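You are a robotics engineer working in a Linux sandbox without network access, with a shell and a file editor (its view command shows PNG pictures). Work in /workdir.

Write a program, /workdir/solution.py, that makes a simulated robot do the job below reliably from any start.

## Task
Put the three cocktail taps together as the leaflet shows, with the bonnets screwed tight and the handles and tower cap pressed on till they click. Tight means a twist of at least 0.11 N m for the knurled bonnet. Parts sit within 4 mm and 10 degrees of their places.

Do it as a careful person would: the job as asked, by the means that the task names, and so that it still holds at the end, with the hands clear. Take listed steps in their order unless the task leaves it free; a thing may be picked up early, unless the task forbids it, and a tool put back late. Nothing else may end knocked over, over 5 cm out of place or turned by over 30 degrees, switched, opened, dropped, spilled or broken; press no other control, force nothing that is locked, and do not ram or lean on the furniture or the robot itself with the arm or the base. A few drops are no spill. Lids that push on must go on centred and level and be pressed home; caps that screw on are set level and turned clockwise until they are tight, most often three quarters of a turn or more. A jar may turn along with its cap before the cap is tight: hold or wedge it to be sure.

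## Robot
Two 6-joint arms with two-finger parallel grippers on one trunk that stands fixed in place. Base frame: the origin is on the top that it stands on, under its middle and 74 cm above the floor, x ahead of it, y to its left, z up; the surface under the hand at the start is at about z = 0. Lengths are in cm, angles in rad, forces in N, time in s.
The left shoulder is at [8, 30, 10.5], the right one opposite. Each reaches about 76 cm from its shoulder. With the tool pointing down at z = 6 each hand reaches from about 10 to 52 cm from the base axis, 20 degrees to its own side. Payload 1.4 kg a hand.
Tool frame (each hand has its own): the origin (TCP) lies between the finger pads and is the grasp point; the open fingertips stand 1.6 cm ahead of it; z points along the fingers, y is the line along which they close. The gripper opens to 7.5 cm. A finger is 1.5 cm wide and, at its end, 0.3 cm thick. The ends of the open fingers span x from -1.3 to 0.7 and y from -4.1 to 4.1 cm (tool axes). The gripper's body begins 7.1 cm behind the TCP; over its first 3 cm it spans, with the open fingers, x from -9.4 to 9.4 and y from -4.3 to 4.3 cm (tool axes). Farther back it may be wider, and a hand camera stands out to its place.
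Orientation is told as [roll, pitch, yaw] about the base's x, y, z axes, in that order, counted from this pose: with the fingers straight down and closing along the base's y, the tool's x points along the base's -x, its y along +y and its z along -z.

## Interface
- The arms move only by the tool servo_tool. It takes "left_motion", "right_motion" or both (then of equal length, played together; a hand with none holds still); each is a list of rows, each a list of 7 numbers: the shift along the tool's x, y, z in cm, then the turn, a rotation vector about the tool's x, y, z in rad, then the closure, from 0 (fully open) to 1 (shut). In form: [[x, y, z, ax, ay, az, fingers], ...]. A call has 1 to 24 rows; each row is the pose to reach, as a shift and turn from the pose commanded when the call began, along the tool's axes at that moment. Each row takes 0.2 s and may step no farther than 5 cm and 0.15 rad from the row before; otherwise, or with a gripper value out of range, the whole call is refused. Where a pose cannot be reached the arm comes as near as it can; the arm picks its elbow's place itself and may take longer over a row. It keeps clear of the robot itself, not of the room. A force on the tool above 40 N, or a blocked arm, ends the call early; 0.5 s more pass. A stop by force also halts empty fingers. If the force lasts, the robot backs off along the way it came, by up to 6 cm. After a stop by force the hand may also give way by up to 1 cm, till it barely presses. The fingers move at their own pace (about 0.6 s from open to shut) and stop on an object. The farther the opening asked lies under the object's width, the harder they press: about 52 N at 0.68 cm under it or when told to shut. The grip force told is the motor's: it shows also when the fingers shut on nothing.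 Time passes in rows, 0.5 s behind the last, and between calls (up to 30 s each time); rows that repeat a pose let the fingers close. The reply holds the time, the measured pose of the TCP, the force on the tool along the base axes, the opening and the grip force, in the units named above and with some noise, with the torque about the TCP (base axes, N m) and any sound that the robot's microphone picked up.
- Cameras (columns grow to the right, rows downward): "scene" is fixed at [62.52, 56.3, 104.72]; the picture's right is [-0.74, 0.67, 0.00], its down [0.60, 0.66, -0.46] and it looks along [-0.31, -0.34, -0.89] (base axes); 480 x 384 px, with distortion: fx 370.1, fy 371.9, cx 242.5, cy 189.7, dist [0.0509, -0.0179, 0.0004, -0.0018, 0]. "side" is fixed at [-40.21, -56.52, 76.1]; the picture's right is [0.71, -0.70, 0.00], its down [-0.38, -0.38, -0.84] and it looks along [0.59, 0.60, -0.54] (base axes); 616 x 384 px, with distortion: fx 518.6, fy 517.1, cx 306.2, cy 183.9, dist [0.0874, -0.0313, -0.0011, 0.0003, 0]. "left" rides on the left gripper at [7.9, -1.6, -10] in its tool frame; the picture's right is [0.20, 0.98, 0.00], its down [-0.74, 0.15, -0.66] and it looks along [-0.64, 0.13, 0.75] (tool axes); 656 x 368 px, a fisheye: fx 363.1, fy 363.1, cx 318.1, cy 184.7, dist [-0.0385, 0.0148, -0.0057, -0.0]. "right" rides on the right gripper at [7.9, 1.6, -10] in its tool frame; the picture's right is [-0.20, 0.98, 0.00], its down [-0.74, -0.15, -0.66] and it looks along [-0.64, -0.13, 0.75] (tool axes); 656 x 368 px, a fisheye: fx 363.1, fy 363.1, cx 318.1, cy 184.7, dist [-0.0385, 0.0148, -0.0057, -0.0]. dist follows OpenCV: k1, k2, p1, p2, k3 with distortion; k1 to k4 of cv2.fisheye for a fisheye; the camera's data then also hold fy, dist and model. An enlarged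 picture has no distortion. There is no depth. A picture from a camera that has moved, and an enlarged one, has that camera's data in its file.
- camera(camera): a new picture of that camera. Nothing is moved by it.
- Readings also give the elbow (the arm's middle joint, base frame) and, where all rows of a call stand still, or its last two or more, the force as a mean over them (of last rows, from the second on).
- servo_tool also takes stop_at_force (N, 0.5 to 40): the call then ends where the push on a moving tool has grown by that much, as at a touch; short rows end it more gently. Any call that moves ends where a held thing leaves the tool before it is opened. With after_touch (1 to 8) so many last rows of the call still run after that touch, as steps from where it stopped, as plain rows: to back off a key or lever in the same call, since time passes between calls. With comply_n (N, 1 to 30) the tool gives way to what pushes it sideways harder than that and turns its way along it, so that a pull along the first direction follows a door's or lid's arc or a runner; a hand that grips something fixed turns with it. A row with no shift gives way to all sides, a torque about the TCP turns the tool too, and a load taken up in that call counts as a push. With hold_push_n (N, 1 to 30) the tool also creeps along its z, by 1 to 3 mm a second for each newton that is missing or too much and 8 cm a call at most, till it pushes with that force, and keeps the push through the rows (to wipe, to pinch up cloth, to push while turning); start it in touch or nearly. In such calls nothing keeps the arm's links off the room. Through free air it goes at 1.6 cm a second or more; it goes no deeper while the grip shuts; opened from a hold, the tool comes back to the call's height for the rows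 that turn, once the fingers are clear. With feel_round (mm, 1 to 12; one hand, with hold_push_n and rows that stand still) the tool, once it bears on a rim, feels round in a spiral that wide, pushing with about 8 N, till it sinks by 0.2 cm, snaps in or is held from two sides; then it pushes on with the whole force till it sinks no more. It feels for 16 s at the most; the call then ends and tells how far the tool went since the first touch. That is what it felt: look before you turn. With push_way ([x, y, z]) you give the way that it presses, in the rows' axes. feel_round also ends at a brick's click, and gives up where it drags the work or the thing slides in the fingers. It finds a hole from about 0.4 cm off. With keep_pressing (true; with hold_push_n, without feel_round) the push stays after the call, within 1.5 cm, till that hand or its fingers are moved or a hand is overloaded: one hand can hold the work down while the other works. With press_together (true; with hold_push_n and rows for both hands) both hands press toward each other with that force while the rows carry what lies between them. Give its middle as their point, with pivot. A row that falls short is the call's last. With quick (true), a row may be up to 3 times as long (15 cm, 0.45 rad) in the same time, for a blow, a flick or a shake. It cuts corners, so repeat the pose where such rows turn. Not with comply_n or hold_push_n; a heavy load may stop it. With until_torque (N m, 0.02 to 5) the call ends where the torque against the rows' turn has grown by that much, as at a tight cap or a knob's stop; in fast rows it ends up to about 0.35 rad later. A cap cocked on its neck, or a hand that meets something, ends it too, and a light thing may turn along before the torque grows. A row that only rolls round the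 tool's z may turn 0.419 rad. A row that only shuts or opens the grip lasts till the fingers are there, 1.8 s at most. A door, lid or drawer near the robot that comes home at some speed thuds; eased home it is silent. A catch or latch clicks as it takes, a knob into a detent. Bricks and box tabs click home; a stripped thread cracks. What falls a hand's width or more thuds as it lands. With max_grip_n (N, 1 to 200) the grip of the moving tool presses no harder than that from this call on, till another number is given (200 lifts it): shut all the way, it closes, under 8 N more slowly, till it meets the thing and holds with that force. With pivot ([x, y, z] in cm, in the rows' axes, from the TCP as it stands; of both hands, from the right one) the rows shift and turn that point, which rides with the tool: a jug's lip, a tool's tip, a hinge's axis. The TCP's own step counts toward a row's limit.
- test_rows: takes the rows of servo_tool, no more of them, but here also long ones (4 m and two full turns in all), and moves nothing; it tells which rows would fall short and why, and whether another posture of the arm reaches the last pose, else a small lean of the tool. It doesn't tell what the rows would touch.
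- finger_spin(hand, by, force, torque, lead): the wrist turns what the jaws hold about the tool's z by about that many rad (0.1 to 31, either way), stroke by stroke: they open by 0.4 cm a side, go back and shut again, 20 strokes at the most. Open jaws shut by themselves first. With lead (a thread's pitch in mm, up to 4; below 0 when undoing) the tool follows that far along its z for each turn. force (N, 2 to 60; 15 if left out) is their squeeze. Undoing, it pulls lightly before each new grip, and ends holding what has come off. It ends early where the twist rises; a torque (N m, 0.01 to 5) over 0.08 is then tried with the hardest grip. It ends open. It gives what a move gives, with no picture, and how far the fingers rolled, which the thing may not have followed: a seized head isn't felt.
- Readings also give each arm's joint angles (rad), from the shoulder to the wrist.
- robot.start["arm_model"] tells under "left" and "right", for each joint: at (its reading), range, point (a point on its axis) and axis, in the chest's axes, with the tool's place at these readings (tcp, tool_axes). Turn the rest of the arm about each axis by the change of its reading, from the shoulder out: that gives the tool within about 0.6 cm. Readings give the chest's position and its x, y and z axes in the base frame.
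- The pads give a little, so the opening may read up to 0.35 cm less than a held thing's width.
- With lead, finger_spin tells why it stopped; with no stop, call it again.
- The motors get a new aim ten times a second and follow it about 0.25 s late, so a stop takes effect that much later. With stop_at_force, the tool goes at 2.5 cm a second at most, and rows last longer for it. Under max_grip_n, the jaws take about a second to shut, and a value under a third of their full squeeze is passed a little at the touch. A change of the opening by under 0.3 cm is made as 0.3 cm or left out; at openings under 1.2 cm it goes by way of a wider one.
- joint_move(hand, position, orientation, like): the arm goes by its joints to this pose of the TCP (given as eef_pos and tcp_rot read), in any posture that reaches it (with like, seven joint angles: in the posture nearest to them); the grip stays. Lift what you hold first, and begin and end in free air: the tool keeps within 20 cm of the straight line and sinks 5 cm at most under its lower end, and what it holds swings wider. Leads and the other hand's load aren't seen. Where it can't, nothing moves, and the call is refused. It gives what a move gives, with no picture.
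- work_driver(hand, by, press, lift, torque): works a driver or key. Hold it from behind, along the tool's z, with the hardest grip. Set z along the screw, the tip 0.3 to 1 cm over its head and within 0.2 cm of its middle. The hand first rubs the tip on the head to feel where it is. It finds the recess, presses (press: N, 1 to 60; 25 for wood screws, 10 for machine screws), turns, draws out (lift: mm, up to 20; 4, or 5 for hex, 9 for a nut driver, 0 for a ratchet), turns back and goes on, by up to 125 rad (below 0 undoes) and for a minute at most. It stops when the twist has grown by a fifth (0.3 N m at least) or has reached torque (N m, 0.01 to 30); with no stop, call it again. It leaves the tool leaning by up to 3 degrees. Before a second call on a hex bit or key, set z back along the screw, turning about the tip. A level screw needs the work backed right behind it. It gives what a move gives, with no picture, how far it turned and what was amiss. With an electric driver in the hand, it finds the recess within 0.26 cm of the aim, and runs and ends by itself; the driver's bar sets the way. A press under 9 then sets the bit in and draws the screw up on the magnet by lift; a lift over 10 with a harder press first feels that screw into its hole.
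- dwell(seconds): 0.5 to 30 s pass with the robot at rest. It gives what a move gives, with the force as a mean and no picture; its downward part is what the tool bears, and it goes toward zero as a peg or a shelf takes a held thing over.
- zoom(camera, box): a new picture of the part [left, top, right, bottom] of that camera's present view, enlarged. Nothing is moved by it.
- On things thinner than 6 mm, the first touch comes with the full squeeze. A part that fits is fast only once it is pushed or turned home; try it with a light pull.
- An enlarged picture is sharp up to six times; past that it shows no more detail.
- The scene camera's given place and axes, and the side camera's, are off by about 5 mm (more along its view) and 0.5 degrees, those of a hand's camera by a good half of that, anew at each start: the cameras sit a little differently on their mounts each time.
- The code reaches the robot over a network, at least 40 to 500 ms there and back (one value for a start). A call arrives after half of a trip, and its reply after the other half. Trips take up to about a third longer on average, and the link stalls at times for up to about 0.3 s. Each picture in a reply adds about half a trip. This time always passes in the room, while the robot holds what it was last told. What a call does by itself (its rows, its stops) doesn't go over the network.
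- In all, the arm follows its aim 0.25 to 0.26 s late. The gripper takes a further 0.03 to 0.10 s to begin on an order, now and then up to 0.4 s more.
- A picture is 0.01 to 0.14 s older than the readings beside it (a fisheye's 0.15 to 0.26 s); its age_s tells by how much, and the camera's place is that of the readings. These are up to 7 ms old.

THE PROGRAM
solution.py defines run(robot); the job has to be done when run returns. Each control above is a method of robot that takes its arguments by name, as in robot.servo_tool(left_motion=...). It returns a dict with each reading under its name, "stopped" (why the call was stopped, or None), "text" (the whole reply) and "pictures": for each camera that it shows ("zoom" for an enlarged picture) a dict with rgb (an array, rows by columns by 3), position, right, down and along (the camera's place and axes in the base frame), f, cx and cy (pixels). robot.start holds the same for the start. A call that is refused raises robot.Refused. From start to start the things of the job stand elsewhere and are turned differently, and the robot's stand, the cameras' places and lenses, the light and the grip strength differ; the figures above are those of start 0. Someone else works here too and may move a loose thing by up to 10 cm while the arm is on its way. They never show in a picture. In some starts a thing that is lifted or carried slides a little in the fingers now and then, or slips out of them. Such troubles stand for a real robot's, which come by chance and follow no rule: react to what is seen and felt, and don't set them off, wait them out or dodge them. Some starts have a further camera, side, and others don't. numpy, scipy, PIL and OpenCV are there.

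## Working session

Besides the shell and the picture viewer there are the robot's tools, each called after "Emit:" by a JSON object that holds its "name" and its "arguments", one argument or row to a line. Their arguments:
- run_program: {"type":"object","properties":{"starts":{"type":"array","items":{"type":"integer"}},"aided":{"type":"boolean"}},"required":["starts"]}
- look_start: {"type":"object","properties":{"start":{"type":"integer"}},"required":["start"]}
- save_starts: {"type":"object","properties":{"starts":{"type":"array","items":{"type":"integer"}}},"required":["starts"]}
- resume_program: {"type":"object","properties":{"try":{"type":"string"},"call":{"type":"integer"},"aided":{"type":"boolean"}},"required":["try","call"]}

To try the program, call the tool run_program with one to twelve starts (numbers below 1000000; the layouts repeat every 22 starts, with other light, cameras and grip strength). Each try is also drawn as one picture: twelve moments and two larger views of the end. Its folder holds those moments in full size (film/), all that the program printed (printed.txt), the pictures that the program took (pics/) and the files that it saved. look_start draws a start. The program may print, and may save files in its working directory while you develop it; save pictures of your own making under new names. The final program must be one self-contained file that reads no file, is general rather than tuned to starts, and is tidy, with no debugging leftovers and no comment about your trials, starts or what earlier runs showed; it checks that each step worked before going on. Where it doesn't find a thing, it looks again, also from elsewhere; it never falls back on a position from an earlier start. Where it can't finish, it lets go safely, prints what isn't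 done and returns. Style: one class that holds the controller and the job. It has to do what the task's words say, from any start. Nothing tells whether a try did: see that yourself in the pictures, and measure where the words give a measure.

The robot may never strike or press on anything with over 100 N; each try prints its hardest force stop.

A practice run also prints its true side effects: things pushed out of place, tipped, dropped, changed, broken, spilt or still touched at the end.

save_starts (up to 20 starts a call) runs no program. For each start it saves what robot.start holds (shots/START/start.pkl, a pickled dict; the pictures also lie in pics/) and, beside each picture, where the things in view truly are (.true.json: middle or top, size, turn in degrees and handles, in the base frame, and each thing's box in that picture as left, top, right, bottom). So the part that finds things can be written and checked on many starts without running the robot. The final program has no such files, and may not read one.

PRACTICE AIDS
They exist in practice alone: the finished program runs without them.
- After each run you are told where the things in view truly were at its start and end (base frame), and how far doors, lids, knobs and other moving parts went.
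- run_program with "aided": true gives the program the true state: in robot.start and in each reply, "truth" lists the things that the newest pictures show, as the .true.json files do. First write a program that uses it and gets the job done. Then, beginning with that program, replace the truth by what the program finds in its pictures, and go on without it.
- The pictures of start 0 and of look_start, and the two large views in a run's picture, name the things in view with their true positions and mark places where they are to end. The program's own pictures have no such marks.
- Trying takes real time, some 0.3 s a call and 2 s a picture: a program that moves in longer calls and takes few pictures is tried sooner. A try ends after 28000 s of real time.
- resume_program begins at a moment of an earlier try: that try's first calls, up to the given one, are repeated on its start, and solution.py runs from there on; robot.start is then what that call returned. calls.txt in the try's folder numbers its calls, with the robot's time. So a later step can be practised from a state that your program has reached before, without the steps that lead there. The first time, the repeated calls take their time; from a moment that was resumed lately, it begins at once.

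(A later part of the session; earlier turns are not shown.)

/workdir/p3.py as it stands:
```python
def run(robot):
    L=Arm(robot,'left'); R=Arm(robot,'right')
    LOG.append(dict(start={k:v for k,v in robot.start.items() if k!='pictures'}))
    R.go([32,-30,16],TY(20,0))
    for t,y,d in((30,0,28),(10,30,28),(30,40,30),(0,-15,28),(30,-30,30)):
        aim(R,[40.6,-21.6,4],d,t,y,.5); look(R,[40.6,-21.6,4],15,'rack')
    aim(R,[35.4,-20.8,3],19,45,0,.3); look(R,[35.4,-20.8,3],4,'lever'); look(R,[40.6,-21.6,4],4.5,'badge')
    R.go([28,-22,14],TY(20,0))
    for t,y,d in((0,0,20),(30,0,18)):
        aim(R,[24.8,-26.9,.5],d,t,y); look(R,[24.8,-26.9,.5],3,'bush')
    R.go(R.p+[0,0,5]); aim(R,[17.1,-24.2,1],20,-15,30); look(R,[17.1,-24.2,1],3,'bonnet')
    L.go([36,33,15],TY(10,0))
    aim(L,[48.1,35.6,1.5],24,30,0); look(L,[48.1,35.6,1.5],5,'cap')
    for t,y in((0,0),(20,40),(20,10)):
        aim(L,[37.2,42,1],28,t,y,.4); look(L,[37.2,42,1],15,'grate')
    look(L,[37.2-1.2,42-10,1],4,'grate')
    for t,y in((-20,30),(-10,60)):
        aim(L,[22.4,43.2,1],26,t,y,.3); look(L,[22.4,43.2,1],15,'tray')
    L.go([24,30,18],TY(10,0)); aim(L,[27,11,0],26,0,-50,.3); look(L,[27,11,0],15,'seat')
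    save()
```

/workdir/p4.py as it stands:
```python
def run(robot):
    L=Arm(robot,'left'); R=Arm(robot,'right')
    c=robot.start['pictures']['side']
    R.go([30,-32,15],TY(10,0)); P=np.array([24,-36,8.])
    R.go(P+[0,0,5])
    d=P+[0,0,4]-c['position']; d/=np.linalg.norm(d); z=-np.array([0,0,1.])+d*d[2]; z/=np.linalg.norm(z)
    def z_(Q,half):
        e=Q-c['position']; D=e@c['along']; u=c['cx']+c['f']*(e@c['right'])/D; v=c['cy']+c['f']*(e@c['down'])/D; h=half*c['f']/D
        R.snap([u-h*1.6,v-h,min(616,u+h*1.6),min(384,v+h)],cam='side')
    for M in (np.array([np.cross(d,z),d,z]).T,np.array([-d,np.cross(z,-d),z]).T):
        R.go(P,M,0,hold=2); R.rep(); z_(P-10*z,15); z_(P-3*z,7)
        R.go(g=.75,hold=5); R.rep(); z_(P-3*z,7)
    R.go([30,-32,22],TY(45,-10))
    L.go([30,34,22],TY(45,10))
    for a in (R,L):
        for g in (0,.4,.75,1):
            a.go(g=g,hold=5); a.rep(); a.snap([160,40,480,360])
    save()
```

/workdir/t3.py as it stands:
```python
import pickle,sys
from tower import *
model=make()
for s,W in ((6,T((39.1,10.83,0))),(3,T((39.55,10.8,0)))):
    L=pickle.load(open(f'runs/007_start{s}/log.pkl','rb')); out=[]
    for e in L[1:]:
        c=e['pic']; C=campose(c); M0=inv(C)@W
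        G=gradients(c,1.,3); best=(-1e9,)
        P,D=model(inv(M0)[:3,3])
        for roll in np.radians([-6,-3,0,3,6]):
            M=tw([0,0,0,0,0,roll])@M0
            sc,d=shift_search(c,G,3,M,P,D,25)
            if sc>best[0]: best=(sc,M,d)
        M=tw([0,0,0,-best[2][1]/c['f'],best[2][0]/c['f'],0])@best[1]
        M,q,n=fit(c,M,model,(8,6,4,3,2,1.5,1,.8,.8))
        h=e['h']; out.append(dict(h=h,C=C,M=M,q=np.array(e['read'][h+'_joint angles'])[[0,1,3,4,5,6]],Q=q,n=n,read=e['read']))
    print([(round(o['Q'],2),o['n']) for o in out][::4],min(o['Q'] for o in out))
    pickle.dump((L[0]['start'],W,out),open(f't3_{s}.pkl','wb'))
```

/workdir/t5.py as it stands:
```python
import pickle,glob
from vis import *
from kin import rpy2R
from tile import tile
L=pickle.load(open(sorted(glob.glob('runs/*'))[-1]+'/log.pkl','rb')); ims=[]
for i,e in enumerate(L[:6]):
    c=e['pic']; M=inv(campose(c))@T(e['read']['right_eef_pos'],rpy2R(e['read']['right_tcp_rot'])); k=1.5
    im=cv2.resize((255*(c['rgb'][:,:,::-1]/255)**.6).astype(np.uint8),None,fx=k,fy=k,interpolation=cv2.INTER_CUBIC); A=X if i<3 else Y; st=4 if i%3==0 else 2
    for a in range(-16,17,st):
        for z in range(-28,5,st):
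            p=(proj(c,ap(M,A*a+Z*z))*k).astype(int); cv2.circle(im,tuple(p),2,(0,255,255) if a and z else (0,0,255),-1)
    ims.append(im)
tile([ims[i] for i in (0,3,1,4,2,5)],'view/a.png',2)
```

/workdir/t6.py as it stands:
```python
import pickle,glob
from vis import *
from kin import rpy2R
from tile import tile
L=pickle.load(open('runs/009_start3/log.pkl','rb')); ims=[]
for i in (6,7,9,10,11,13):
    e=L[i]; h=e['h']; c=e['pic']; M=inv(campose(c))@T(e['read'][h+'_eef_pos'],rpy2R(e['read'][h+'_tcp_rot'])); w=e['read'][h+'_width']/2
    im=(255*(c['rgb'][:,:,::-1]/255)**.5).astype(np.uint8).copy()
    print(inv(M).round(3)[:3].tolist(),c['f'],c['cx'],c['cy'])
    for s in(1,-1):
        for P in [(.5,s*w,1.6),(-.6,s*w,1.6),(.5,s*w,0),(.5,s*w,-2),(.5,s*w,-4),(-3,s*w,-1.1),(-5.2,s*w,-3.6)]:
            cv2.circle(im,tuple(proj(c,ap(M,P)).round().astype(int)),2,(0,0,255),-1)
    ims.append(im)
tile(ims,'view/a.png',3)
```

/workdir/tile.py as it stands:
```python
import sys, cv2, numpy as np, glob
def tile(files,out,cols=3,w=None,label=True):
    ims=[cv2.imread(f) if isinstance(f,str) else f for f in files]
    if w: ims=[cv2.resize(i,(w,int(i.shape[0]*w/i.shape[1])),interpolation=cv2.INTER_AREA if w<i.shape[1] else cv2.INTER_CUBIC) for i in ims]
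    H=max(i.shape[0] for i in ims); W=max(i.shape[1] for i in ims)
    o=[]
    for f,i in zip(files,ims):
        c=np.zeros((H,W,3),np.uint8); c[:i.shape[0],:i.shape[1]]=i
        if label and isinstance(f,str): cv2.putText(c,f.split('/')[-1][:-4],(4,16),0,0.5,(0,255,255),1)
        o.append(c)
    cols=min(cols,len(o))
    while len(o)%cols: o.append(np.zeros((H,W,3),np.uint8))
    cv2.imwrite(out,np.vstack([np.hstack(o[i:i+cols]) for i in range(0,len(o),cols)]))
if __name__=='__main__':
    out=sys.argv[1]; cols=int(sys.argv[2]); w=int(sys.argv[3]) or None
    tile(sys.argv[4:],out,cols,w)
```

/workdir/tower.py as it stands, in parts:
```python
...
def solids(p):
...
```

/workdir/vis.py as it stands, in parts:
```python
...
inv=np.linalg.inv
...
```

View /workdir/view/a.png

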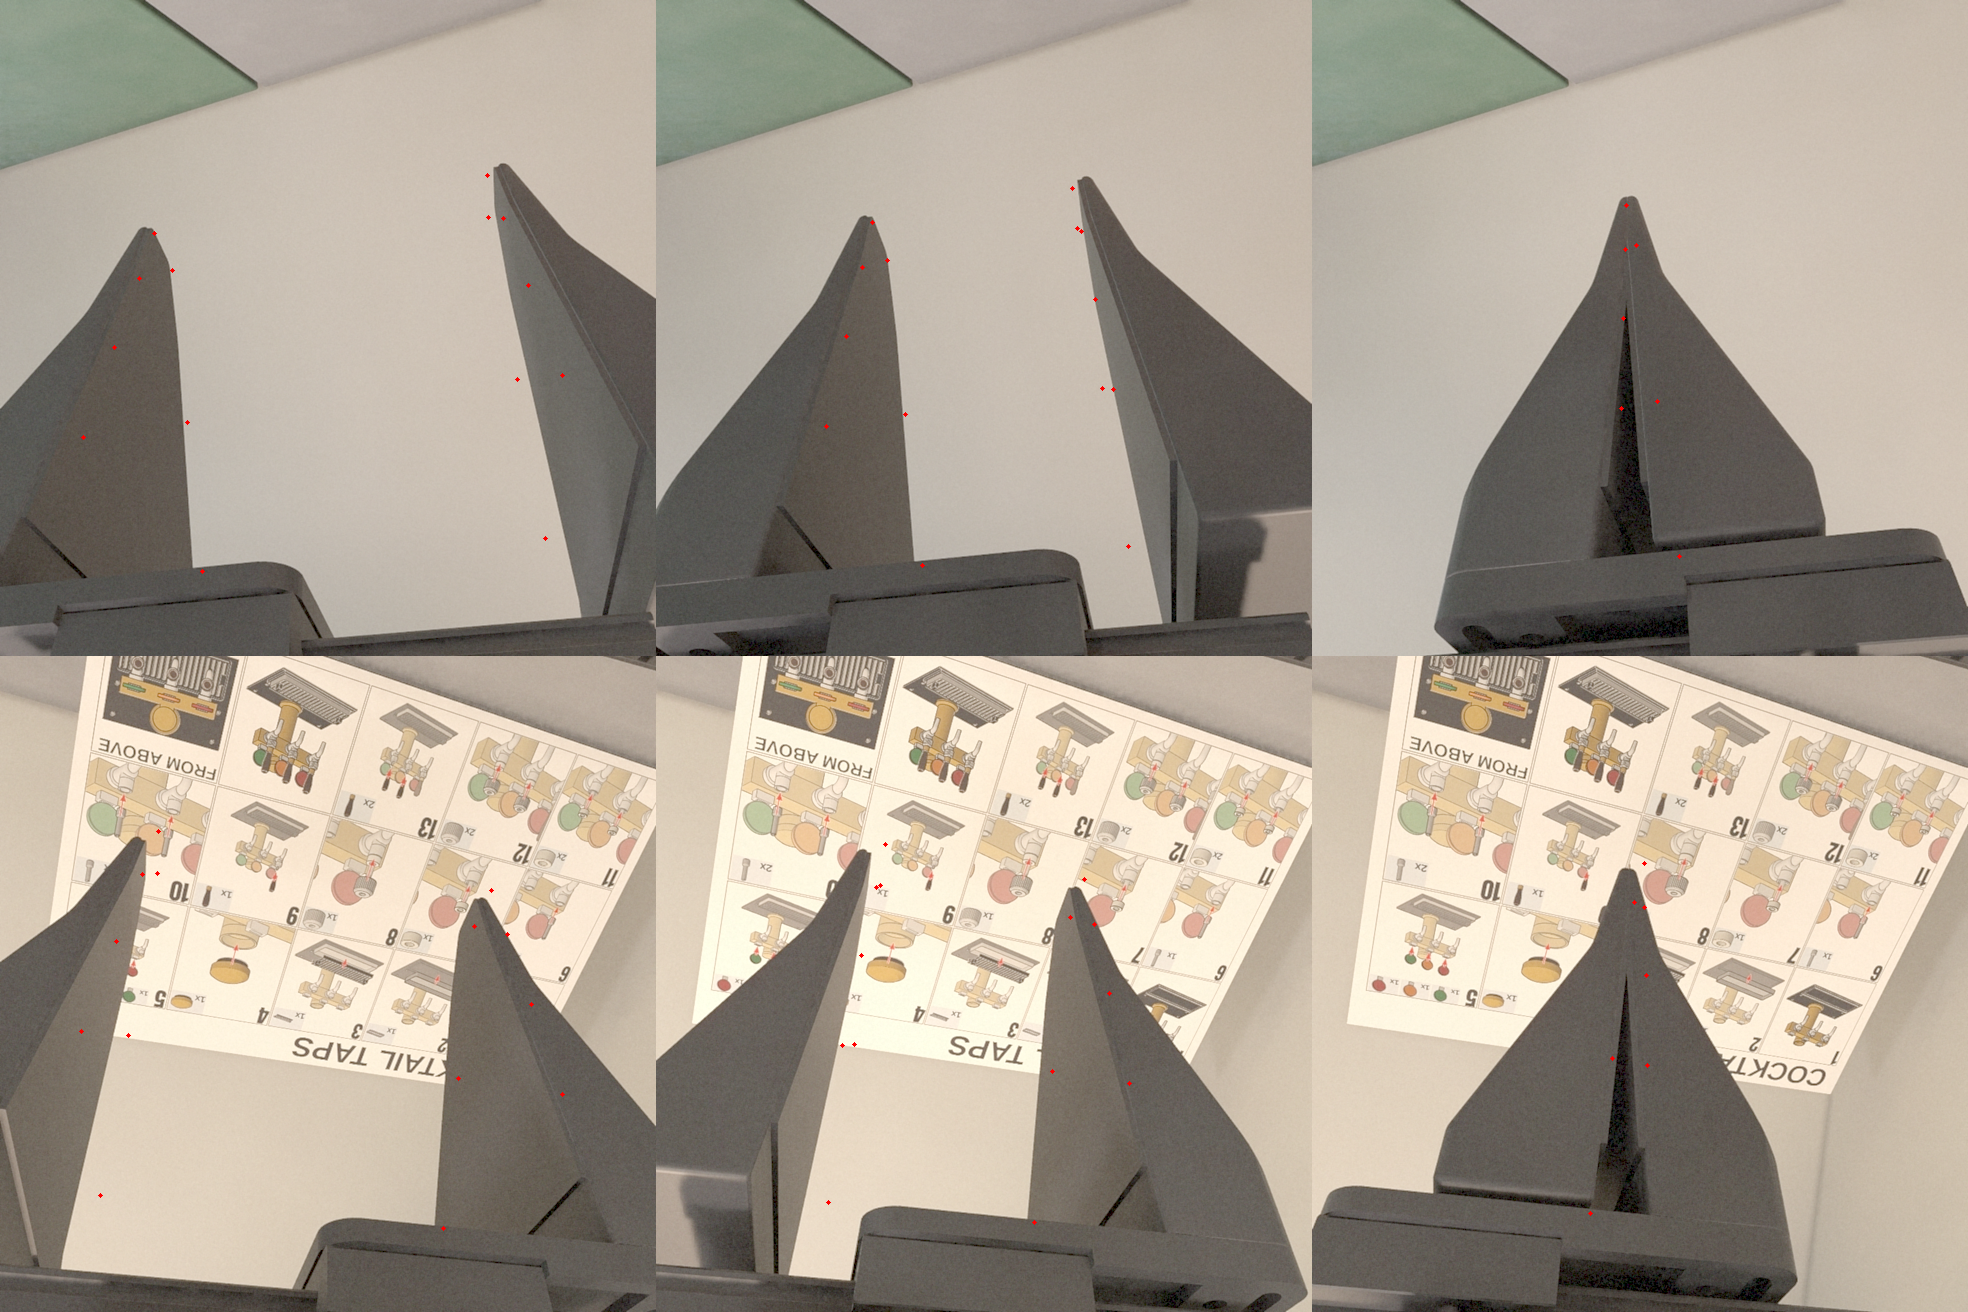

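```bash
mkdir -p /workdir/src /workdir/old; cd /workdir; mv ba0.py p2.py p3.py p4.py t1.py t2.py t3.py t4.py t5.py t6.py survey.py survey2.py mont.py old/; cat > src/a_geom.py <<'EOF'
"""Assembles three cocktail taps on their tower, in the order of the leaflet.

Lengths are in cm, angles in rad unless a name says otherwise. Poses are 4 x 4 matrices.
The world frame stands on the table under the tower's column: x to the tower's back,
y to its left, z up. Things are found by fitting the edges of their shapes to pictures.
"""
from itertools import product
from types import SimpleNamespace as Record

import cv2
import numpy as np
from numpy.linalg import inv, norm
from scipy.optimize import least_squares
from scipy.spatial.transform import Rotation

X, Y, Z = np.eye(3)
DEG = np.pi / 180


# ---------------------------------------------------------------- poses

def shift(x=0.0, y=0.0, z=0.0):
    M = np.eye(4)
    M[:3, 3] = x, y, z
    return M


def turn(axis, angle):
    """Turn about coordinate axis 0, 1 or 2; the angle may be an array."""
    angle = np.asarray(angle, float)
    M = np.broadcast_to(np.eye(4), angle.shape + (4, 4)).copy()
    i, j = (axis + 1) % 3, (axis + 2) % 3
    M[..., i, i] = M[..., j, j] = np.cos(angle)
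    M[..., j, i] = np.sin(angle)
    M[..., i, j] = -np.sin(angle)
    return M


def twist(v):
    """Pose of a shift and a rotation vector."""
    M = shift(*v[:3])
    M[:3, :3] = cv2.Rodrigues(np.array(v[3:], float))[0]
    return M


def untwist(M):
    return np.concatenate([M[..., :3, 3], Rotation.from_matrix(M[..., :3, :3]).as_rotvec()], -1)


def apply(M, points):
    return np.asarray(points, float) @ M[:3, :3].T + M[:3, 3]


def heading(M):
    return np.arctan2(M[1, 0], M[0, 0])


def levelled(M, z):
    """The upright pose at height z that is nearest to M."""
    return shift(M[0, 3], M[1, 3], z) @ turn(2, heading(M))


def pointing(tilt, yaw):
    """Tool axes that point down and lean forward by tilt, facing yaw (both in degrees)."""
    return turn(2, np.multiply(yaw, DEG)) @ turn(1, np.pi - np.multiply(tilt, DEG))


def line(A, B, step=0.5, angle=0.04):
    """Poses on the straight way from A to B, both included."""
    v = untwist(inv(A) @ B)
    n = max(1, int(np.ceil(max(norm(v[:3]) / step, norm(v[3:]) / angle))))
    return np.array([A @ twist(v * k / n) for k in range(n + 1)])


# ---------------------------------------------------------------- arm

SIDE = {"left": 1, "right": -1}
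SHOULDER, UPPER_ARM, FOREARM, WRIST, TOOL = (2.0, 0.0, 10.5), 26.40, 25.22, 7.39, (4.35, 0.0, 16.67)
LIMITS = {hand: np.array([[-2.0, -1.535, -0.2, -1.29, -1.53, -2.055], [2.0, 2.05, 2.81, 1.775, 1.53, 2.055]])
          for hand in SIDE}


def chain(q):
    """Frames of the six joints and the tool, in the arm's own frame, for joint angles q."""
    q = np.asarray(q)
    links = (np.eye(4), shift(*SHOULDER), shift(z=UPPER_ARM), shift(z=FOREARM), shift(z=WRIST), np.eye(4))
    frames = [np.eye(4)]
    for i, (link, axis) in enumerate(zip(links, (2, 1, 1, 1, 0, 2))):
        frames.append(frames[-1] @ link @ turn(axis, q[..., i]))
    return frames[1:] + [frames[-1] @ shift(*TOOL)]


def solve_joints(M):
    """Joint angles for tool poses in the arm's own frame; NaN where they are too far."""
    R = M[..., :3, :3]
    wrist = M[..., :3, 3] - R @ TOOL
    swing = np.arctan2(wrist[..., 1], wrist[..., 0])
    R = turn(2, -swing)[..., :3, :3] @ R
    pitch = np.arctan2(-R[..., 0, 2], -R[..., 2, 2]) + np.pi
    r = np.hypot(wrist[..., 0], wrist[..., 1]) - SHOULDER[0] - WRIST * np.sin(pitch)
    z = wrist[..., 2] - SHOULDER[2] - WRIST * np.cos(pitch)
    c = (r * r + z * z - UPPER_ARM ** 2 - FOREARM ** 2) / (2 * UPPER_ARM * FOREARM)
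    elbow = np.arccos(np.where(np.abs(c) <= 1, c, np.nan))
    lift = np.arctan2(r, z) - np.arctan2(FOREARM * np.sin(elbow), UPPER_ARM + FOREARM * np.cos(elbow))
    return np.stack([swing, lift, elbow, pitch - lift - elbow, -np.arcsin(np.clip(R[..., 1, 2], -1, 1)),
                     np.arctan2(R[..., 1, 0], R[..., 1, 1])], -1)


def gravity_torques(q):
    """What the links' weight asks of joints two to five (N m)."""
    F = chain(q)
    at = [f[..., :3, 3] for f in F]
    masses = ((1, (at[1] + at[2]) / 2, 1.3), (2, (at[2] + at[3]) / 2, 1.0), (3, at[4], 0.4),
              (4, (F[6] @ [-3.5, 0, -12, 1])[..., :3], 1.05))
    return np.stack([sum((F[i][..., :3, axis] * np.cross(c - at[i], -0.098 * m * Z)).sum(-1)
                         for j, c, m in masses if j >= i)
                     for i, axis in ((1, 1), (2, 1), (3, 1), (4, 0))], -1)


def read_pose(reply, hand):
    """The tool's pose as read, in the arm's own frame."""
    M = shift(*(np.array(reply[hand + "_eef_pos"]) - [6, 30 * SIDE[hand], 0]))
    M[:3, :3] = Rotation.from_euler("xyz", reply[hand + "_tcp_rot"]).as_matrix() @ np.diag([-1.0, 1.0, -1.0])
    return M


def hand_balls(hand, width):
    """Balls (x, y, z, radius) in the tool frame that make up the gripper."""
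    finger = [(x, y, z, r) for xs, y, z, r in (
        ((0.3, -0.45), 0.15, 1.4, 0.2), ((0.2, -0.5, -1.2), 0.22, 0.6, 0.3), ((0.1, -1, -2.1), 0.35, -0.7, 0.42),
        ((-0.1, -1.7, -3.3), 0.75, -2.2, 0.7), ((-0.4, -2.3, -4.4), 1.25, -3.8, 1.0),
        ((-0.6, -3.2, -6, -8.5), 1.4, -5.5, 1.2)) for x in xs]
    s = -SIDE[hand]
    return np.array([(x, k * (y + width / 2), z, r) for k in (1, -1) for x, y, z, r in finger]
                    + [(x, y, -7.4, 1.65) for x in (-8.4, -6.5, -4.5, -2.6, -0.7) for y in (-2.9, 0, 2.9)]
                    + [(-4.35, 0, z, 3.1) for z in (-10.5, -13, -15.5, -18)]
                    + [(x, s * x / 5, -12, 0.9) for x in (-0.5, 1.5, 3.5, 5.5)] + [(8.35, s * 1.6, -10.9, 1.7)])


LINK_BALLS = {1: [(0, 0, z, 4.0) for z in (9, 15, 21, 26)],
              2: [(-2, 0, z, 4.5) for z in (4, 9, 14, 19)],
              3: [(0, 0, 0, 3.6), (-4.5, 0, 2.5, 3.0), (-6.0, 0, WRIST, 3.4)]}


# ---------------------------------------------------------------- convex solids, as rows (normal, offset)

def block(lo, hi):
    return np.c_[np.vstack([np.eye(3), -np.eye(3)]), np.r_[hi, -np.array(lo)]]


def cone(r0, z0, r1, z1, n=12):
    t = np.arange(n) * 2 * np.pi / n
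    slope = (r1 - r0) / (z1 - z0)
    sides = np.c_[np.cos(t), np.sin(t), np.tile([-slope, r0 * np.cos(np.pi / n) - slope * z0], (n, 1))]
    return np.vstack([sides / np.hypot(1, slope), [0, 0, 1, z1], [0, 0, -1, -z0]])


def moved(M, solids):
    return [np.c_[S[:, :3] @ M[:3, :3].T, S[:, 3] + S[:, :3] @ M[:3, :3].T @ M[:3, 3]] for S in solids]


def rod(a, b, r, n=10):
    d = np.subtract(b, a)
    M = shift(*a) @ turn(2, np.arctan2(d[1], d[0])) @ turn(1, np.arccos(d[2] / norm(d)))
    return moved(M, [cone(r, 0, r, norm(d), n)])[0]


def hidden(points, eye, solids, slack=0.04):
    """Which points lie behind a solid, seen from eye."""
    if not solids:
        return np.zeros(len(points), bool)
    S = np.vstack(solids)
    first = np.cumsum([0] + [len(s) for s in solids[:-1]])
    along = (eye - points) @ S[:, :3].T
    t = (S[:, 3] - slack - points @ S[:, :3].T) / np.where(np.abs(along) < 1e-9, 1e-9, along)
    enter = np.maximum.reduceat(np.where(along < -1e-9, t, 0), first, 1)
    leave = np.minimum.reduceat(np.where(along >= -1e-9, t, 1), first, 1)
    return (np.maximum(enter, 0) < np.minimum(leave, 1)).any(1)
EOF
cat > chk1.py <<'EOF'
import pickle,sys
sys.path.insert(0,'src')
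from a_geom import *
np.set_printoptions(suppress=True,precision=4,linewidth=160)
for s in range(0,20,3):
    st=pickle.load(open(f'shots/{s}/start.pkl','rb'))
    for h in SIDE:
        m=st['arm_model'][h]; q=solve_joints(read_pose(st,h)); at=np.array(m['at'])[[0,1,3,4,5,6]]; P=np.array(m['point'])
        print(s,h,q,at,np.abs(chain(q)[6]-read_pose(st,h)).max().round(6),P[0],norm(P[3]-P[1]).round(2),norm(P[4]-P[3]).round(2))
L=pickle.load(open('runs/007_start6/log.pkl','rb'))
for e in L[1::9]:
    h=e['h']; q=solve_joints(read_pose(e['read'],h)); print(h,q,np.array(e['read'][h+'_joint angles'])[[0,1,3,4,5,6]],gravity_torques(q))
EOF
python3 chk1.py
```

```text
0 left [-0.004   0.4324  1.0225  1.6826  0.007  -0.009 ] [0.0042 0.4342 1.2608 1.4425 1.5645 0.0086] 0.0 [ 6.   30.   -4.09] 26.4 25.22
0 right [ 0.0041  0.4331  1.0281  1.6824 -0.004   0.0081] [0.0038 0.4348 1.2671 1.4415 1.5666 0.0075] 0.0 [  6.   -30.    -4.09] 26.41 25.23
3 left [-0.0035  0.4283  1.0657  1.6405  0.0069 -0.0085] [0.0038 0.4297 1.3059 1.3991 1.5643 0.0089] 0.0 [ 6.   30.   -4.09] 26.4 25.22
3 right [ 0.0046  0.432   1.0321  1.6774 -0.005   0.0076] [0.0045 0.4339 1.2706 1.4373 1.5661 0.0084] 0.0 [  6.   -30.    -4.09] 26.41 25.22
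6 left [-0.0055  0.43    1.0572  1.6514  0.005  -0.0095] [0.0051 0.4309 1.2966 1.4097 1.565  0.0092] 0.0 [ 6.   30.   -4.09] 26.4 25.22
6 right [ 0.0034  0.4298  1.0348  1.6719 -0.0029  0.0104] [0.0031 0.4327 1.2724 1.432  1.5668 0.0106] 0.0 [  6.   -30.    -4.09] 26.4 25.22
9 left [-0.0041  0.4272  1.0887  1.6186  0.0049 -0.0091] [0.0044 0.4283 1.328  1.3779 1.5661 0.0089] 0.0 [ 6.   30.   -4.09] 26.4 25.23
9 right [ 0.0035  0.4313  1.0328  1.6755 -0.007  -0.0015] [ 0.0033  0.4328  1.2722  1.435   1.5638 -0.0026] 0.0 [  6.   -30.    -4.09] 26.4 25.22
12 left [-0.0041  0.4333  1.0135  1.6927  0.004  -0.0101] [0.0045 0.437  1.2497 1.4537 1.5671 0.01  ] 0.0 [ 6.   30.   -4.09] 26.4 25.23
12 right [ 0.0038  0.4325  1.0306  1.6784 -0.005   0.0088] [0.0037 0.433  1.2711 1.4369 1.5654 0.0086] 0.0 [  6.   -30.    -4.09] 26.41 25.22
15 left [-0.0053  0.433   1.025   1.6855  0.005  -0.0083] [0.0047 0.4349 1.2636 1.445  1.5647 0.0089] 0.0 [ 6.   30.   -4.09] 26.41 25.23
15 right [ 0.0038  0.4328  1.0304  1.6753 -0.005   0.0068] [0.0037 0.4342 1.2695 1.4338 1.565  0.007 ] 0.0 [  6.   -30.    -4.09] 26.4 25.23
18 left [-0.0047  0.4308  1.0629  1.6429  0.005  -0.0087] [0.0047 0.4313 1.3032 1.401  1.5654 0.0084] 0.0 [ 6.   30.   -4.09] 26.4 25.22
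18 right [ 0.0043  0.4308  1.0339  1.6678 -0.0039  0.0093] [0.004  0.4335 1.2711 1.4287 1.5666 0.01  ] 0.0 [  6.   -30.    -4.09] 26.4 25.22
left [-0.7869 -0.4962  1.4495  1.6877 -0.1356  0.0249] [ 0.785 -0.494  1.689  1.447  1.705 -0.024] [0.7671 4.5852 0.6556 0.0589]
left [-0.4509 -0.5176  1.4825  1.6247  0.3092  0.3222] [ 0.454 -0.517  1.723  1.382  1.264 -0.321] [ 0.7176  4.6861  0.7244 -0.102 ]
left [-0.3904 -0.5096  1.4014  1.7156  0.285   0.3688] [ 0.391 -0.508  1.642  1.473  1.286 -0.367] [ 0.5422  4.4544  0.7038 -0.0902]
right [ 0.7985 -0.2173  1.2459  1.5448 -0.1876 -0.2961] [ 0.799 -0.216  1.485  1.304  1.384 -0.295] [3.1507 4.8795 0.7511 0.0544]
right [ 1.0753 -0.222   1.202   1.6035  0.1977  0.392 ] [ 1.075 -0.22   1.442  1.363  1.77   0.393] [ 2.9775  4.7432  0.7405 -0.0523]
right [ 0.8464 -0.3958  1.267   1.5943 -0.0925 -0.0106] [ 0.846 -0.394  1.508  1.351  1.478 -0.012] [1.4841 4.576  0.8883 0.0339]
```

```bash
cd /workdir; cat > src/b_vision.py <<'EOF'


# ---------------------------------------------------------------- shapes and their edges

def shape(solids=(), lines=(), rings=(), cones=(), paint=()):
    """lines: (a, b); rings: (middle, axis, r); cones, seen by their outline: (a, b, ra, rb);
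    paint: (colour, point)."""
    return Record(solids=list(solids), lines=list(lines), rings=list(rings), cones=list(cones), paint=list(paint))


def joined(*parts):
    """One shape of several (pose, shape)."""
    whole = shape()
    for M, s in parts:
        whole.solids += moved(M, s.solids)
        whole.lines += [apply(M, ends) for ends in s.lines]
        whole.rings += [(apply(M, c), M[:3, :3] @ axis, r) for c, axis, r in s.rings]
        whole.cones += [(apply(M, a), apply(M, b), ra, rb) for a, b, ra, rb in s.cones]
        whole.paint += [(colour, apply(M, p)) for colour, p in s.paint]
    return whole


def lathe(profile, rims=(), paint=()):
    """A shape turned about z from its profile of (r, z), with sharp edges at the rims."""
    steps = [(a, b) for a, b in zip(profile, profile[1:]) if b[1] > a[1]]
    return shape(solids=[cone(*a, *b) for a, b in steps], rings=[(Z * z, Z, r) for r, z in rims],
                 cones=[(Z * a[1], Z * b[1], a[0], b[0]) for a, b in steps], paint=paint)


def frame(x0, x1, y0, y1, z):
    corners = [(x0, y0, z), (x1, y0, z), (x1, y1, z), (x0, y1, z)]
    return list(zip(corners, corners[1:] + corners[:1]))


def rounded(lo, hi, r):
    """A block with rounded edges."""
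    B = block(lo, hi)
    bevels = [np.r_[B[i, :3] + B[j, :3], B[i, 3] + B[j, 3] - 0.6 * r] * 0.5 ** 0.5
              for i in range(6) for j in range(i) if i % 3 != j % 3]
    corners = list(product(*zip(np.add(lo, r), np.subtract(hi, r))))
    return shape(solids=[np.vstack([B] + bevels)],
                 cones=[(a, b, r, r) for a, b in product(corners, corners)
                        if a < b and np.not_equal(a, b).sum() == 1])


def edges(s, eye, step):
    """Points along the shape's edges and outlines as seen from eye, and their directions."""
    lines = np.reshape(s.lines, (-1, 2, 3))
    if s.cones:
        a, b, ra, rb = (np.array(v, float).reshape(len(v), -1) for v in zip(*s.cones))
        length = norm(b - a, axis=1, keepdims=True)
        d = (b - a) / length
        height = ((eye - a) * d).sum(1, keepdims=True)
        u = eye - a - height * d
        far = norm(u, axis=1, keepdims=True) + 1e-9
        c = (ra + (rb - ra) * height / length) / far
        for k in (1, -1):
            w = (c * u + k * np.sqrt(np.maximum(1 - c * c, 0)) * np.cross(d, u)) / far
            lines = np.vstack([lines, np.stack([a + ra * w, b + rb * w], 1)[np.abs(c[:, 0]) < 0.98]])

    def spread(lengths):
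        n = np.maximum(np.round(lengths / step), 1).astype(int)
        i = np.repeat(np.arange(len(n)), n)
        return i, ((np.arange(len(i)) - (np.cumsum(n) - n)[i] + 0.5) / n[i])[:, None]

    d = lines[:, 1] - lines[:, 0]
    i, t = spread(norm(d, axis=1))
    points, ways = lines[i, 0] + t * d[i], d[i]
    if s.rings:
        middle, axis, r = (np.array(v, float) for v in zip(*s.rings))
        u = np.cross(axis, Y)
        u *= (r / norm(u, axis=1))[:, None]
        v = np.cross(axis, u)
        i, t = spread(2 * np.pi * r)
        c, n = np.cos(2 * np.pi * t), np.sin(2 * np.pi * t)
        points, ways = np.vstack([points, middle[i] + c * u[i] + n * v[i]]), np.vstack([ways, c * v[i] - n * u[i]])
    return points, ways / norm(ways, axis=1, keepdims=True)


# ---------------------------------------------------------------- pictures

def make_view(picture):
    """A pinhole picture with the camera's pose in the base frame."""
    C = shift(*picture["position"])
    C[:3, :3] = Rotation.from_matrix(np.array([picture[k] for k in ("right", "down", "along")]).T).as_matrix()
    rgb = cv2.GaussianBlur(np.ascontiguousarray(picture["rgb"]).astype(np.float32), (0, 0), 0.6)
    return Record(rgb=rgb, tone=np.sqrt(rgb + 4), f=picture["f"], middle=np.array([picture["cx"], picture["cy"]]),
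                  size=np.array(rgb.shape[1::-1]), pose=C, screens=[], maps={})


def project(view, points):
    return view.middle + view.f * points[..., :2] / np.maximum(points[..., 2:], 1e-3)


def outline(s, M, view, spacing, clip=True):
    """The shape's edge points that show in the view: in its own frame, in the camera's,
    in pixels, and their normals in the picture."""
    N = inv(view.pose) @ M
    eye = inv(N)[:3, 3]
    P, D = edges(s, eye, spacing * norm(eye) / view.f)
    Q = apply(N, P)
    uv = project(view, Q)
    ok = Q[:, 2] > 2
    if clip:
        ok &= ((uv > 3) & (uv < view.size - 4)).all(1)
    ok[ok] = ~hidden(P[ok], eye, s.solids + moved(inv(M), view.screens))
    tangent = project(view, Q[ok] + 0.01 * D[ok] @ N[:3, :3].T) - uv[ok]
    tangent /= norm(tangent, axis=1, keepdims=True) + 1e-12
    return P[ok], Q[ok], uv[ok], tangent[:, ::-1] * [1, -1]


def edge_peaks(view, uv, normal, reach):
    """Offsets along the normals at which the picture has edges, and their weights."""
    k = np.arange(-reach - 1, reach + 1.01, 0.5)
    across = uv[:, None] + k[None, :, None] * normal[:, None]
    profile = 0
    for t in range(-2, 3):
        at = (across + t * (normal[:, ::-1] * [1, -1])[:, None]).astype(np.float32)
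        profile = profile + cv2.remap(view.tone, at, None, cv2.INTER_LINEAR, borderMode=cv2.BORDER_REPLICATE) / 5
    slope = norm(profile[:, 2:] - profile[:, :-2], axis=2)
    a, b, c = slope[:, :-2], slope[:, 1:-1], slope[:, 2:]
    peak = (b > a) & (b >= c) & (b > 0.12)
    offset = k[2:-2] + 0.25 * (a - c) / np.where(peak, a - 2 * b + c, -1e9)
    return offset, np.where(peak, b * b / (b * b + 0.25), 0)


def fit(s, M, views, spread, widths=(6, 3, 1.5, 0.8), pivot=np.eye(4)):
    """Moves a shape from pose M till its edges lie on those of the pictures. spread tells how far
    it may shift and turn about the pivot. Gives the pose, the share of the edges that was
    found, and how firmly the pictures fix the pose (an information matrix)."""
    prior = np.diag(np.square(2.0 / np.array(spread)))
    origin = inv(M @ pivot)
    for width in widths:
        rows = []
        for view in views:
            P, Q, uv, normal = outline(s, M, view, 5)
            if len(P):
                g = view.f / Q[:, 2:] * np.c_[normal, -(normal * Q[:, :2]).sum(1) / Q[:, 2]]
                g = g @ (inv(view.pose) @ M @ pivot)[:3, :3]
                rows.append((np.c_[g, np.cross(apply(inv(pivot), P), g)],
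                             *edge_peaks(view, uv, normal, int(3 * width + 2))))
        if sum(len(r[0]) for r in rows) < 12:
            return Record(pose=M, match=0.0, info=np.zeros((6, 6)), count=0)
        J, offset, weight = (np.vstack(v) for v in zip(*rows))
        so_far, x = untwist(origin @ M @ pivot), np.zeros(6)
        for _ in range(8):
            near = weight * np.exp(-0.5 * ((offset - (J @ x)[:, None]) / width) ** 2)
            total = near.sum(1)
            found = total / (total + 0.15)
            info = J.T @ (J * found[:, None])
            x = np.linalg.solve(info + prior * width,
                                J.T @ ((near * offset).sum(1) / (total + 0.15)) - width * prior @ so_far)
        M = M @ pivot @ twist(x) @ inv(pivot)
    return Record(pose=M, match=found.mean(), info=info / 4, count=len(found))


def edge_maps(view, radius):
    """For eight directions, how much more than usual an edge runs that way within radius of each pixel."""
    if "edges" not in view.maps:
        gx, gy = (cv2.Sobel(view.tone, -1, *d) / 8 for d in ((1, 0), (0, 1)))
        xx, xy, yy = (cv2.GaussianBlur(v.sum(2), (0, 0), 1) for v in (gx * gx, gx * gy, gy * gy))
        across = [xx * np.cos(a) ** 2 + xy * np.sin(2 * a) + yy * np.sin(a) ** 2 for a in np.arange(8) * np.pi / 8]
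        view.maps["edges"] = [np.maximum(v - 4 * (xx + yy - v), 0) / (xx + yy + 0.12) for v in across]
    if radius not in view.maps:
        disc = cv2.getStructuringElement(cv2.MORPH_ELLIPSE, (2 * radius + 1,) * 2)
        maps = np.array([cv2.GaussianBlur(cv2.dilate(m, disc), (0, 0), 0.5 * radius + 0.3)
                         for m in view.maps["edges"]])
        usual = cv2.blur(maps.mean(0), (8 * radius + 9,) * 2)
        view.maps[radius] = np.pad(maps - usual, ((0, 0), (1, 1), (1, 1))).astype(np.float16)
    return view.maps[radius]


def scores(s, M, views, offsets, step):
    """How well the shape fits the pictures at pose M shifted by each of the offsets, which lie step apart."""
    total = np.zeros(len(offsets))
    for view in views:
        P, Q, _, normal = outline(s, M, view, 5, clip=False)
        if len(P) < 6:
            continue
        few = slice(None, None, 1 + len(P) // 200)
        radius = int(2 ** np.clip(np.round(np.log2(0.5 * step * view.f / norm(Q.mean(0)))), 0, 4))
        way = np.round(np.arctan2(normal[few, 1], normal[few, 0]) / (np.pi / 8)).astype(int) % 8
        uv = project(view, Q[few] + (offsets @ view.pose[:3, :3])[:, None])
        uv = np.clip(uv + 1.5, 0, view.size + 1).astype(int)
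        total += edge_maps(view, radius)[way, uv[..., 1], uv[..., 0]].mean(1, dtype=np.float32)
    return total
EOF
cat > src/c_shapes.py <<'EOF'


# ---------------------------------------------------------------- the things

def fingers(width):
    """The gripper's fingers in the tool frame."""
    tip, corner = ($t0x, 0, $t0z), ($b0x, 0, $b0z)
    back = [($a0x, $a0y, $a0z), ($a1x, $a1y, $a1z), ($a2x, $a2y, $a2z)]
    slant = [($b1x, $b1y, $b1z), ($b2x, $b2y, $b2z)]
    pieces = ([tip, corner, *back[:2], slant[0], (0.45, 0, -0.7), (-0.6, 0.15, 1.5), (-2.4, 0.05, -0.6)],
              [*back[1:], slant[1], (0.45, 0, -0.7), (-2.4, 0.05, -0.6), (0.4, 0.4, -6), (0.4, 2.4, -6),
               (-7, 0.6, -6), (-7, 2.3, -6)])
    finger = shape(solids=[ConvexHull(p).equations * [1, 1, 1, -1] for p in pieces],
                   lines=[(tip, corner), (tip, back[0]), back[:2], back[1:], slant])
    hand = joined(*[(np.diag([1, k, 1, 1]) @ shift(y=width / 2), finger) for k in (1, -1)])
    hand.solids.append(block((-9.7, -6.3, -12), (1.1, 6.3, -6.0)))
    return hand
EOF
sed -i 's/^from scipy.spatial.transform/from scipy.spatial import ConvexHull\nfrom scipy.spatial.transform/' src/a_geom.py
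cat > params.json <<'EOF'
{"t0x":0.5,"t0z":1.6,"b0x":-0.6,"b0z":1.6,"a0x":0.5,"a0y":0.2,"a0z":1.58,"a1x":0.5,"a1y":0.55,"a1z":-0.4,"a2x":0.5,"a2y":2.2,"a2z":-3.6,"b1x":-1.3,"b1y":0,"b1z":0.8,"b2x":-4.3,"b2y":0.25,"b2z":-2.6}
EOF
cat > dev.py <<'EOF'
import json,re,pickle,glob,sys,time
import numpy as np, cv2
np.set_printoptions(suppress=True,precision=3,linewidth=190)
def params(): return json.load(open('/workdir/params.json'))
def subst(src,par,nd=3): return re.sub(r'\$(\w+)',lambda m:repr(round(float(par[m.group(1)]),nd)),src)
def source(f): return open('/workdir/src/'+f).read()
exec(source('a_geom.py')+source('b_vision.py'))
def shapes(par=None):
    g=dict(globals()); exec(subst(source('c_shapes.py'),par or params(),6),g); return g
exec(subst(source('c_shapes.py'),params()))
from tile import tile
def draw(s,M,view,im=None,k=1,col=(0,255,0),gamma=.7,spacing=5):
    if im is None: im=cv2.resize((255*(np.clip(view.rgb[:,:,::-1],0,255)/255)**gamma).astype(np.uint8),None,fx=k,fy=k,interpolation=cv2.INTER_CUBIC)
    for p in outline(s,M,view,spacing)[2]: cv2.circle(im,tuple(np.round(((p+.5)*k-.5)*16).astype(int)),14,col,-1,cv2.LINE_AA,4)
    return im
def pinhole(p,f=None,size=None):
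    """remap a start picture to a pinhole one"""
    H,W=p['rgb'].shape[:2]; f=f or p['f']; w,h=size or (W,H); K=np.array([[p['f'],0,p['cx']],[0,p.get('fy',p['f']),p['cy']],[0,0,1]]); N=np.array([[f,0,w/2],[0,f,h/2],[0,0,1]])
    if p.get('model')=='fisheye': m=cv2.fisheye.initUndistortRectifyMap(K,np.array(p['dist']),np.eye(3),N,(w,h),cv2.CV_32FC1)
    else: m=cv2.initUndistortRectifyMap(K,np.array(p.get('dist',[0.]*5)),np.eye(3),N,(w,h),cv2.CV_32FC1)
    return dict(p,rgb=cv2.remap(np.ascontiguousarray(p['rgb']),*m,cv2.INTER_CUBIC,borderMode=cv2.BORDER_REPLICATE),f=f,cx=w/2,cy=h/2)
def refine(groups,free,sched=(3,3,2,2,1.5,1.5,1,1,.8,.8),pw=20,save=True):
    """groups: Records with M, items=[(maker(g)->shape, view)], spread, pivot(optional)"""
    par=params(); n=len(free)
    for G in groups: G.M0=G.M.copy(); G.pivot=getattr(G,'pivot',np.eye(4))
    for sg in sched:
        g0=shapes(par); gs=[shapes({**par,f:par[f]+1e-4}) for f in free]
        A=np.zeros((n,n)); b=np.zeros(n); keep=[]
        for G in groups:
            rows=[]
            for mk,v in G.items:
                s=mk(g0); P,Q,uv,nr=outline(s,G.M,v,5); N=inv(v.pose)@G.M; eye=inv(N)[:3,3]; step=5*norm(eye)/v.f
                if not len(P): continue
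                P0=edges(s,eye,step)[0]; idx=np.array([np.argmin(np.abs(P0-p).sum(1)) for p in P])
                g=v.f/Q[:,2:]*np.c_[nr,-(nr*Q[:,:2]).sum(1)/Q[:,2]]@N[:3,:3]; Jp=np.zeros((len(P),n))
                for j,gg in enumerate(gs):
                    P1=edges(mk(gg),eye,step)[0]
                    if P1.shape==P0.shape: Jp[:,j]=((P1-P0)[idx]*g).sum(1)/1e-4
                Jp[np.abs(Jp)>2e3]=0; g=g@G.pivot[:3,:3]
                off,w=edge_peaks(v,uv,nr,int(3*sg+2)); a=w*np.exp(-.5*(off/sg)**2); tot=a.sum(1)
                rows.append(np.c_[g,np.cross(apply(inv(G.pivot),P),g),tot/(tot+.15),(a*off).sum(1)/(tot+1e-9),Jp])
            r=np.vstack(rows); Jm,W,tgt,Jp=r[:,:6],r[:,6],r[:,7],r[:,8:]; G.match=W.mean()
            pr=np.diag(np.square(2/np.array(G.spread))); sofar=untwist(inv(G.M0@G.pivot)@G.M@G.pivot)
            Hm=inv(Jm.T@(Jm*W[:,None])+pr); B=Jm.T@(Jp*W[:,None]); gm=Jm.T@(W*tgt)*1.3-pr@sofar
            A+=Jp.T@(Jp*W[:,None])-B.T@Hm@B; b+=Jp.T@(W*tgt)*1.3-B.T@Hm@gm; keep.append((Hm,B,gm))
        x=np.linalg.solve(A+pw*np.eye(n),b)
        for f,d in zip(free,x): par[f]=round(par[f]+float(d),4)
        for G,(Hm,B,gm) in zip(groups,keep): G.M=G.M@G.pivot@twist(Hm@(gm-B@x))@inv(G.pivot)
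    print({k:round(par[k],3) for k in free}); print(np.round([G.match for G in groups],2))
    if save: json.dump(par,open('/workdir/params.json','w'))
    return shapes(par)
def setp(**kw):
    p=params(); p.update(kw); json.dump(p,open('/workdir/params.json','w'))
def base_of(h): return shift(6,30*SIDE[h])
EOF
cat > f1.py <<'EOF'
from dev import *
L=pickle.load(open('runs/009_start3/log.pkl','rb')); groups=[]
for ids in ((6,7,8,9),(10,11,12,13)):
    items=[]
    for i in ids:
        e=L[i]; h=e['h']; v=make_view(e['pic']); v.pose=inv(base_of(h)@read_pose(e['read'],h))@v.pose; w=e['read'][h+'_width']; print(w)
        items.append((lambda g,w=w:g['fingers'](w),v))
    piv=shift(7.9,-1.65*SIDE[h],-10); sp=[.3]*3+[.006]*3
    M=fit(fingers(7.5),np.eye(4),[items[0][1]],sp,(16,10,6,3),piv).pose
    groups.append(Record(M=M,items=items,spread=sp,pivot=piv))
g=refine(groups,list(params())[:19],sched=(8,6,6,4,4,3,3,2,2,1.5,1.5,1,1,.8,.8,.8),pw=300)
for G in groups: print(untwist(inv(G.pivot)@G.M@G.pivot))
tile([draw(mk(g),G.M,v) for G in groups for mk,v in (G.items[0],G.items[2],G.items[3])],'view/a.png',3)
EOF
time python3 f1.py
```

```text
7.5
4.5
1.9
0.0
7.5
4.5
1.9
0.0
{'t0x': 0.575, 't0z': 1.611, 'b0x': -0.594, 'b0z': 1.584, 'a0x': 0.604, 'a0y': 0.275, 'a0z': 1.683, 'a1x': 0.675, 'a1y': 0.745, 'a1z': -1.159, 'a2x': 0.862, 'a2y': 1.793, 'a2z': -4.091, 'b1x': -1.262, 'b1y': -0.013, 'b1z': 0.768, 'b2x': -4.219, 'b2y': 0.158, 'b2z': -2.677}
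[0.69 0.71]
[ 0.067  0.291 -0.25   0.011  0.011  0.007]
[-0.475 -0.363  0.081 -0.008  0.004 -0.   ]
real	0m1.637s
user	0m1.637s
sys	0m0.129s
```

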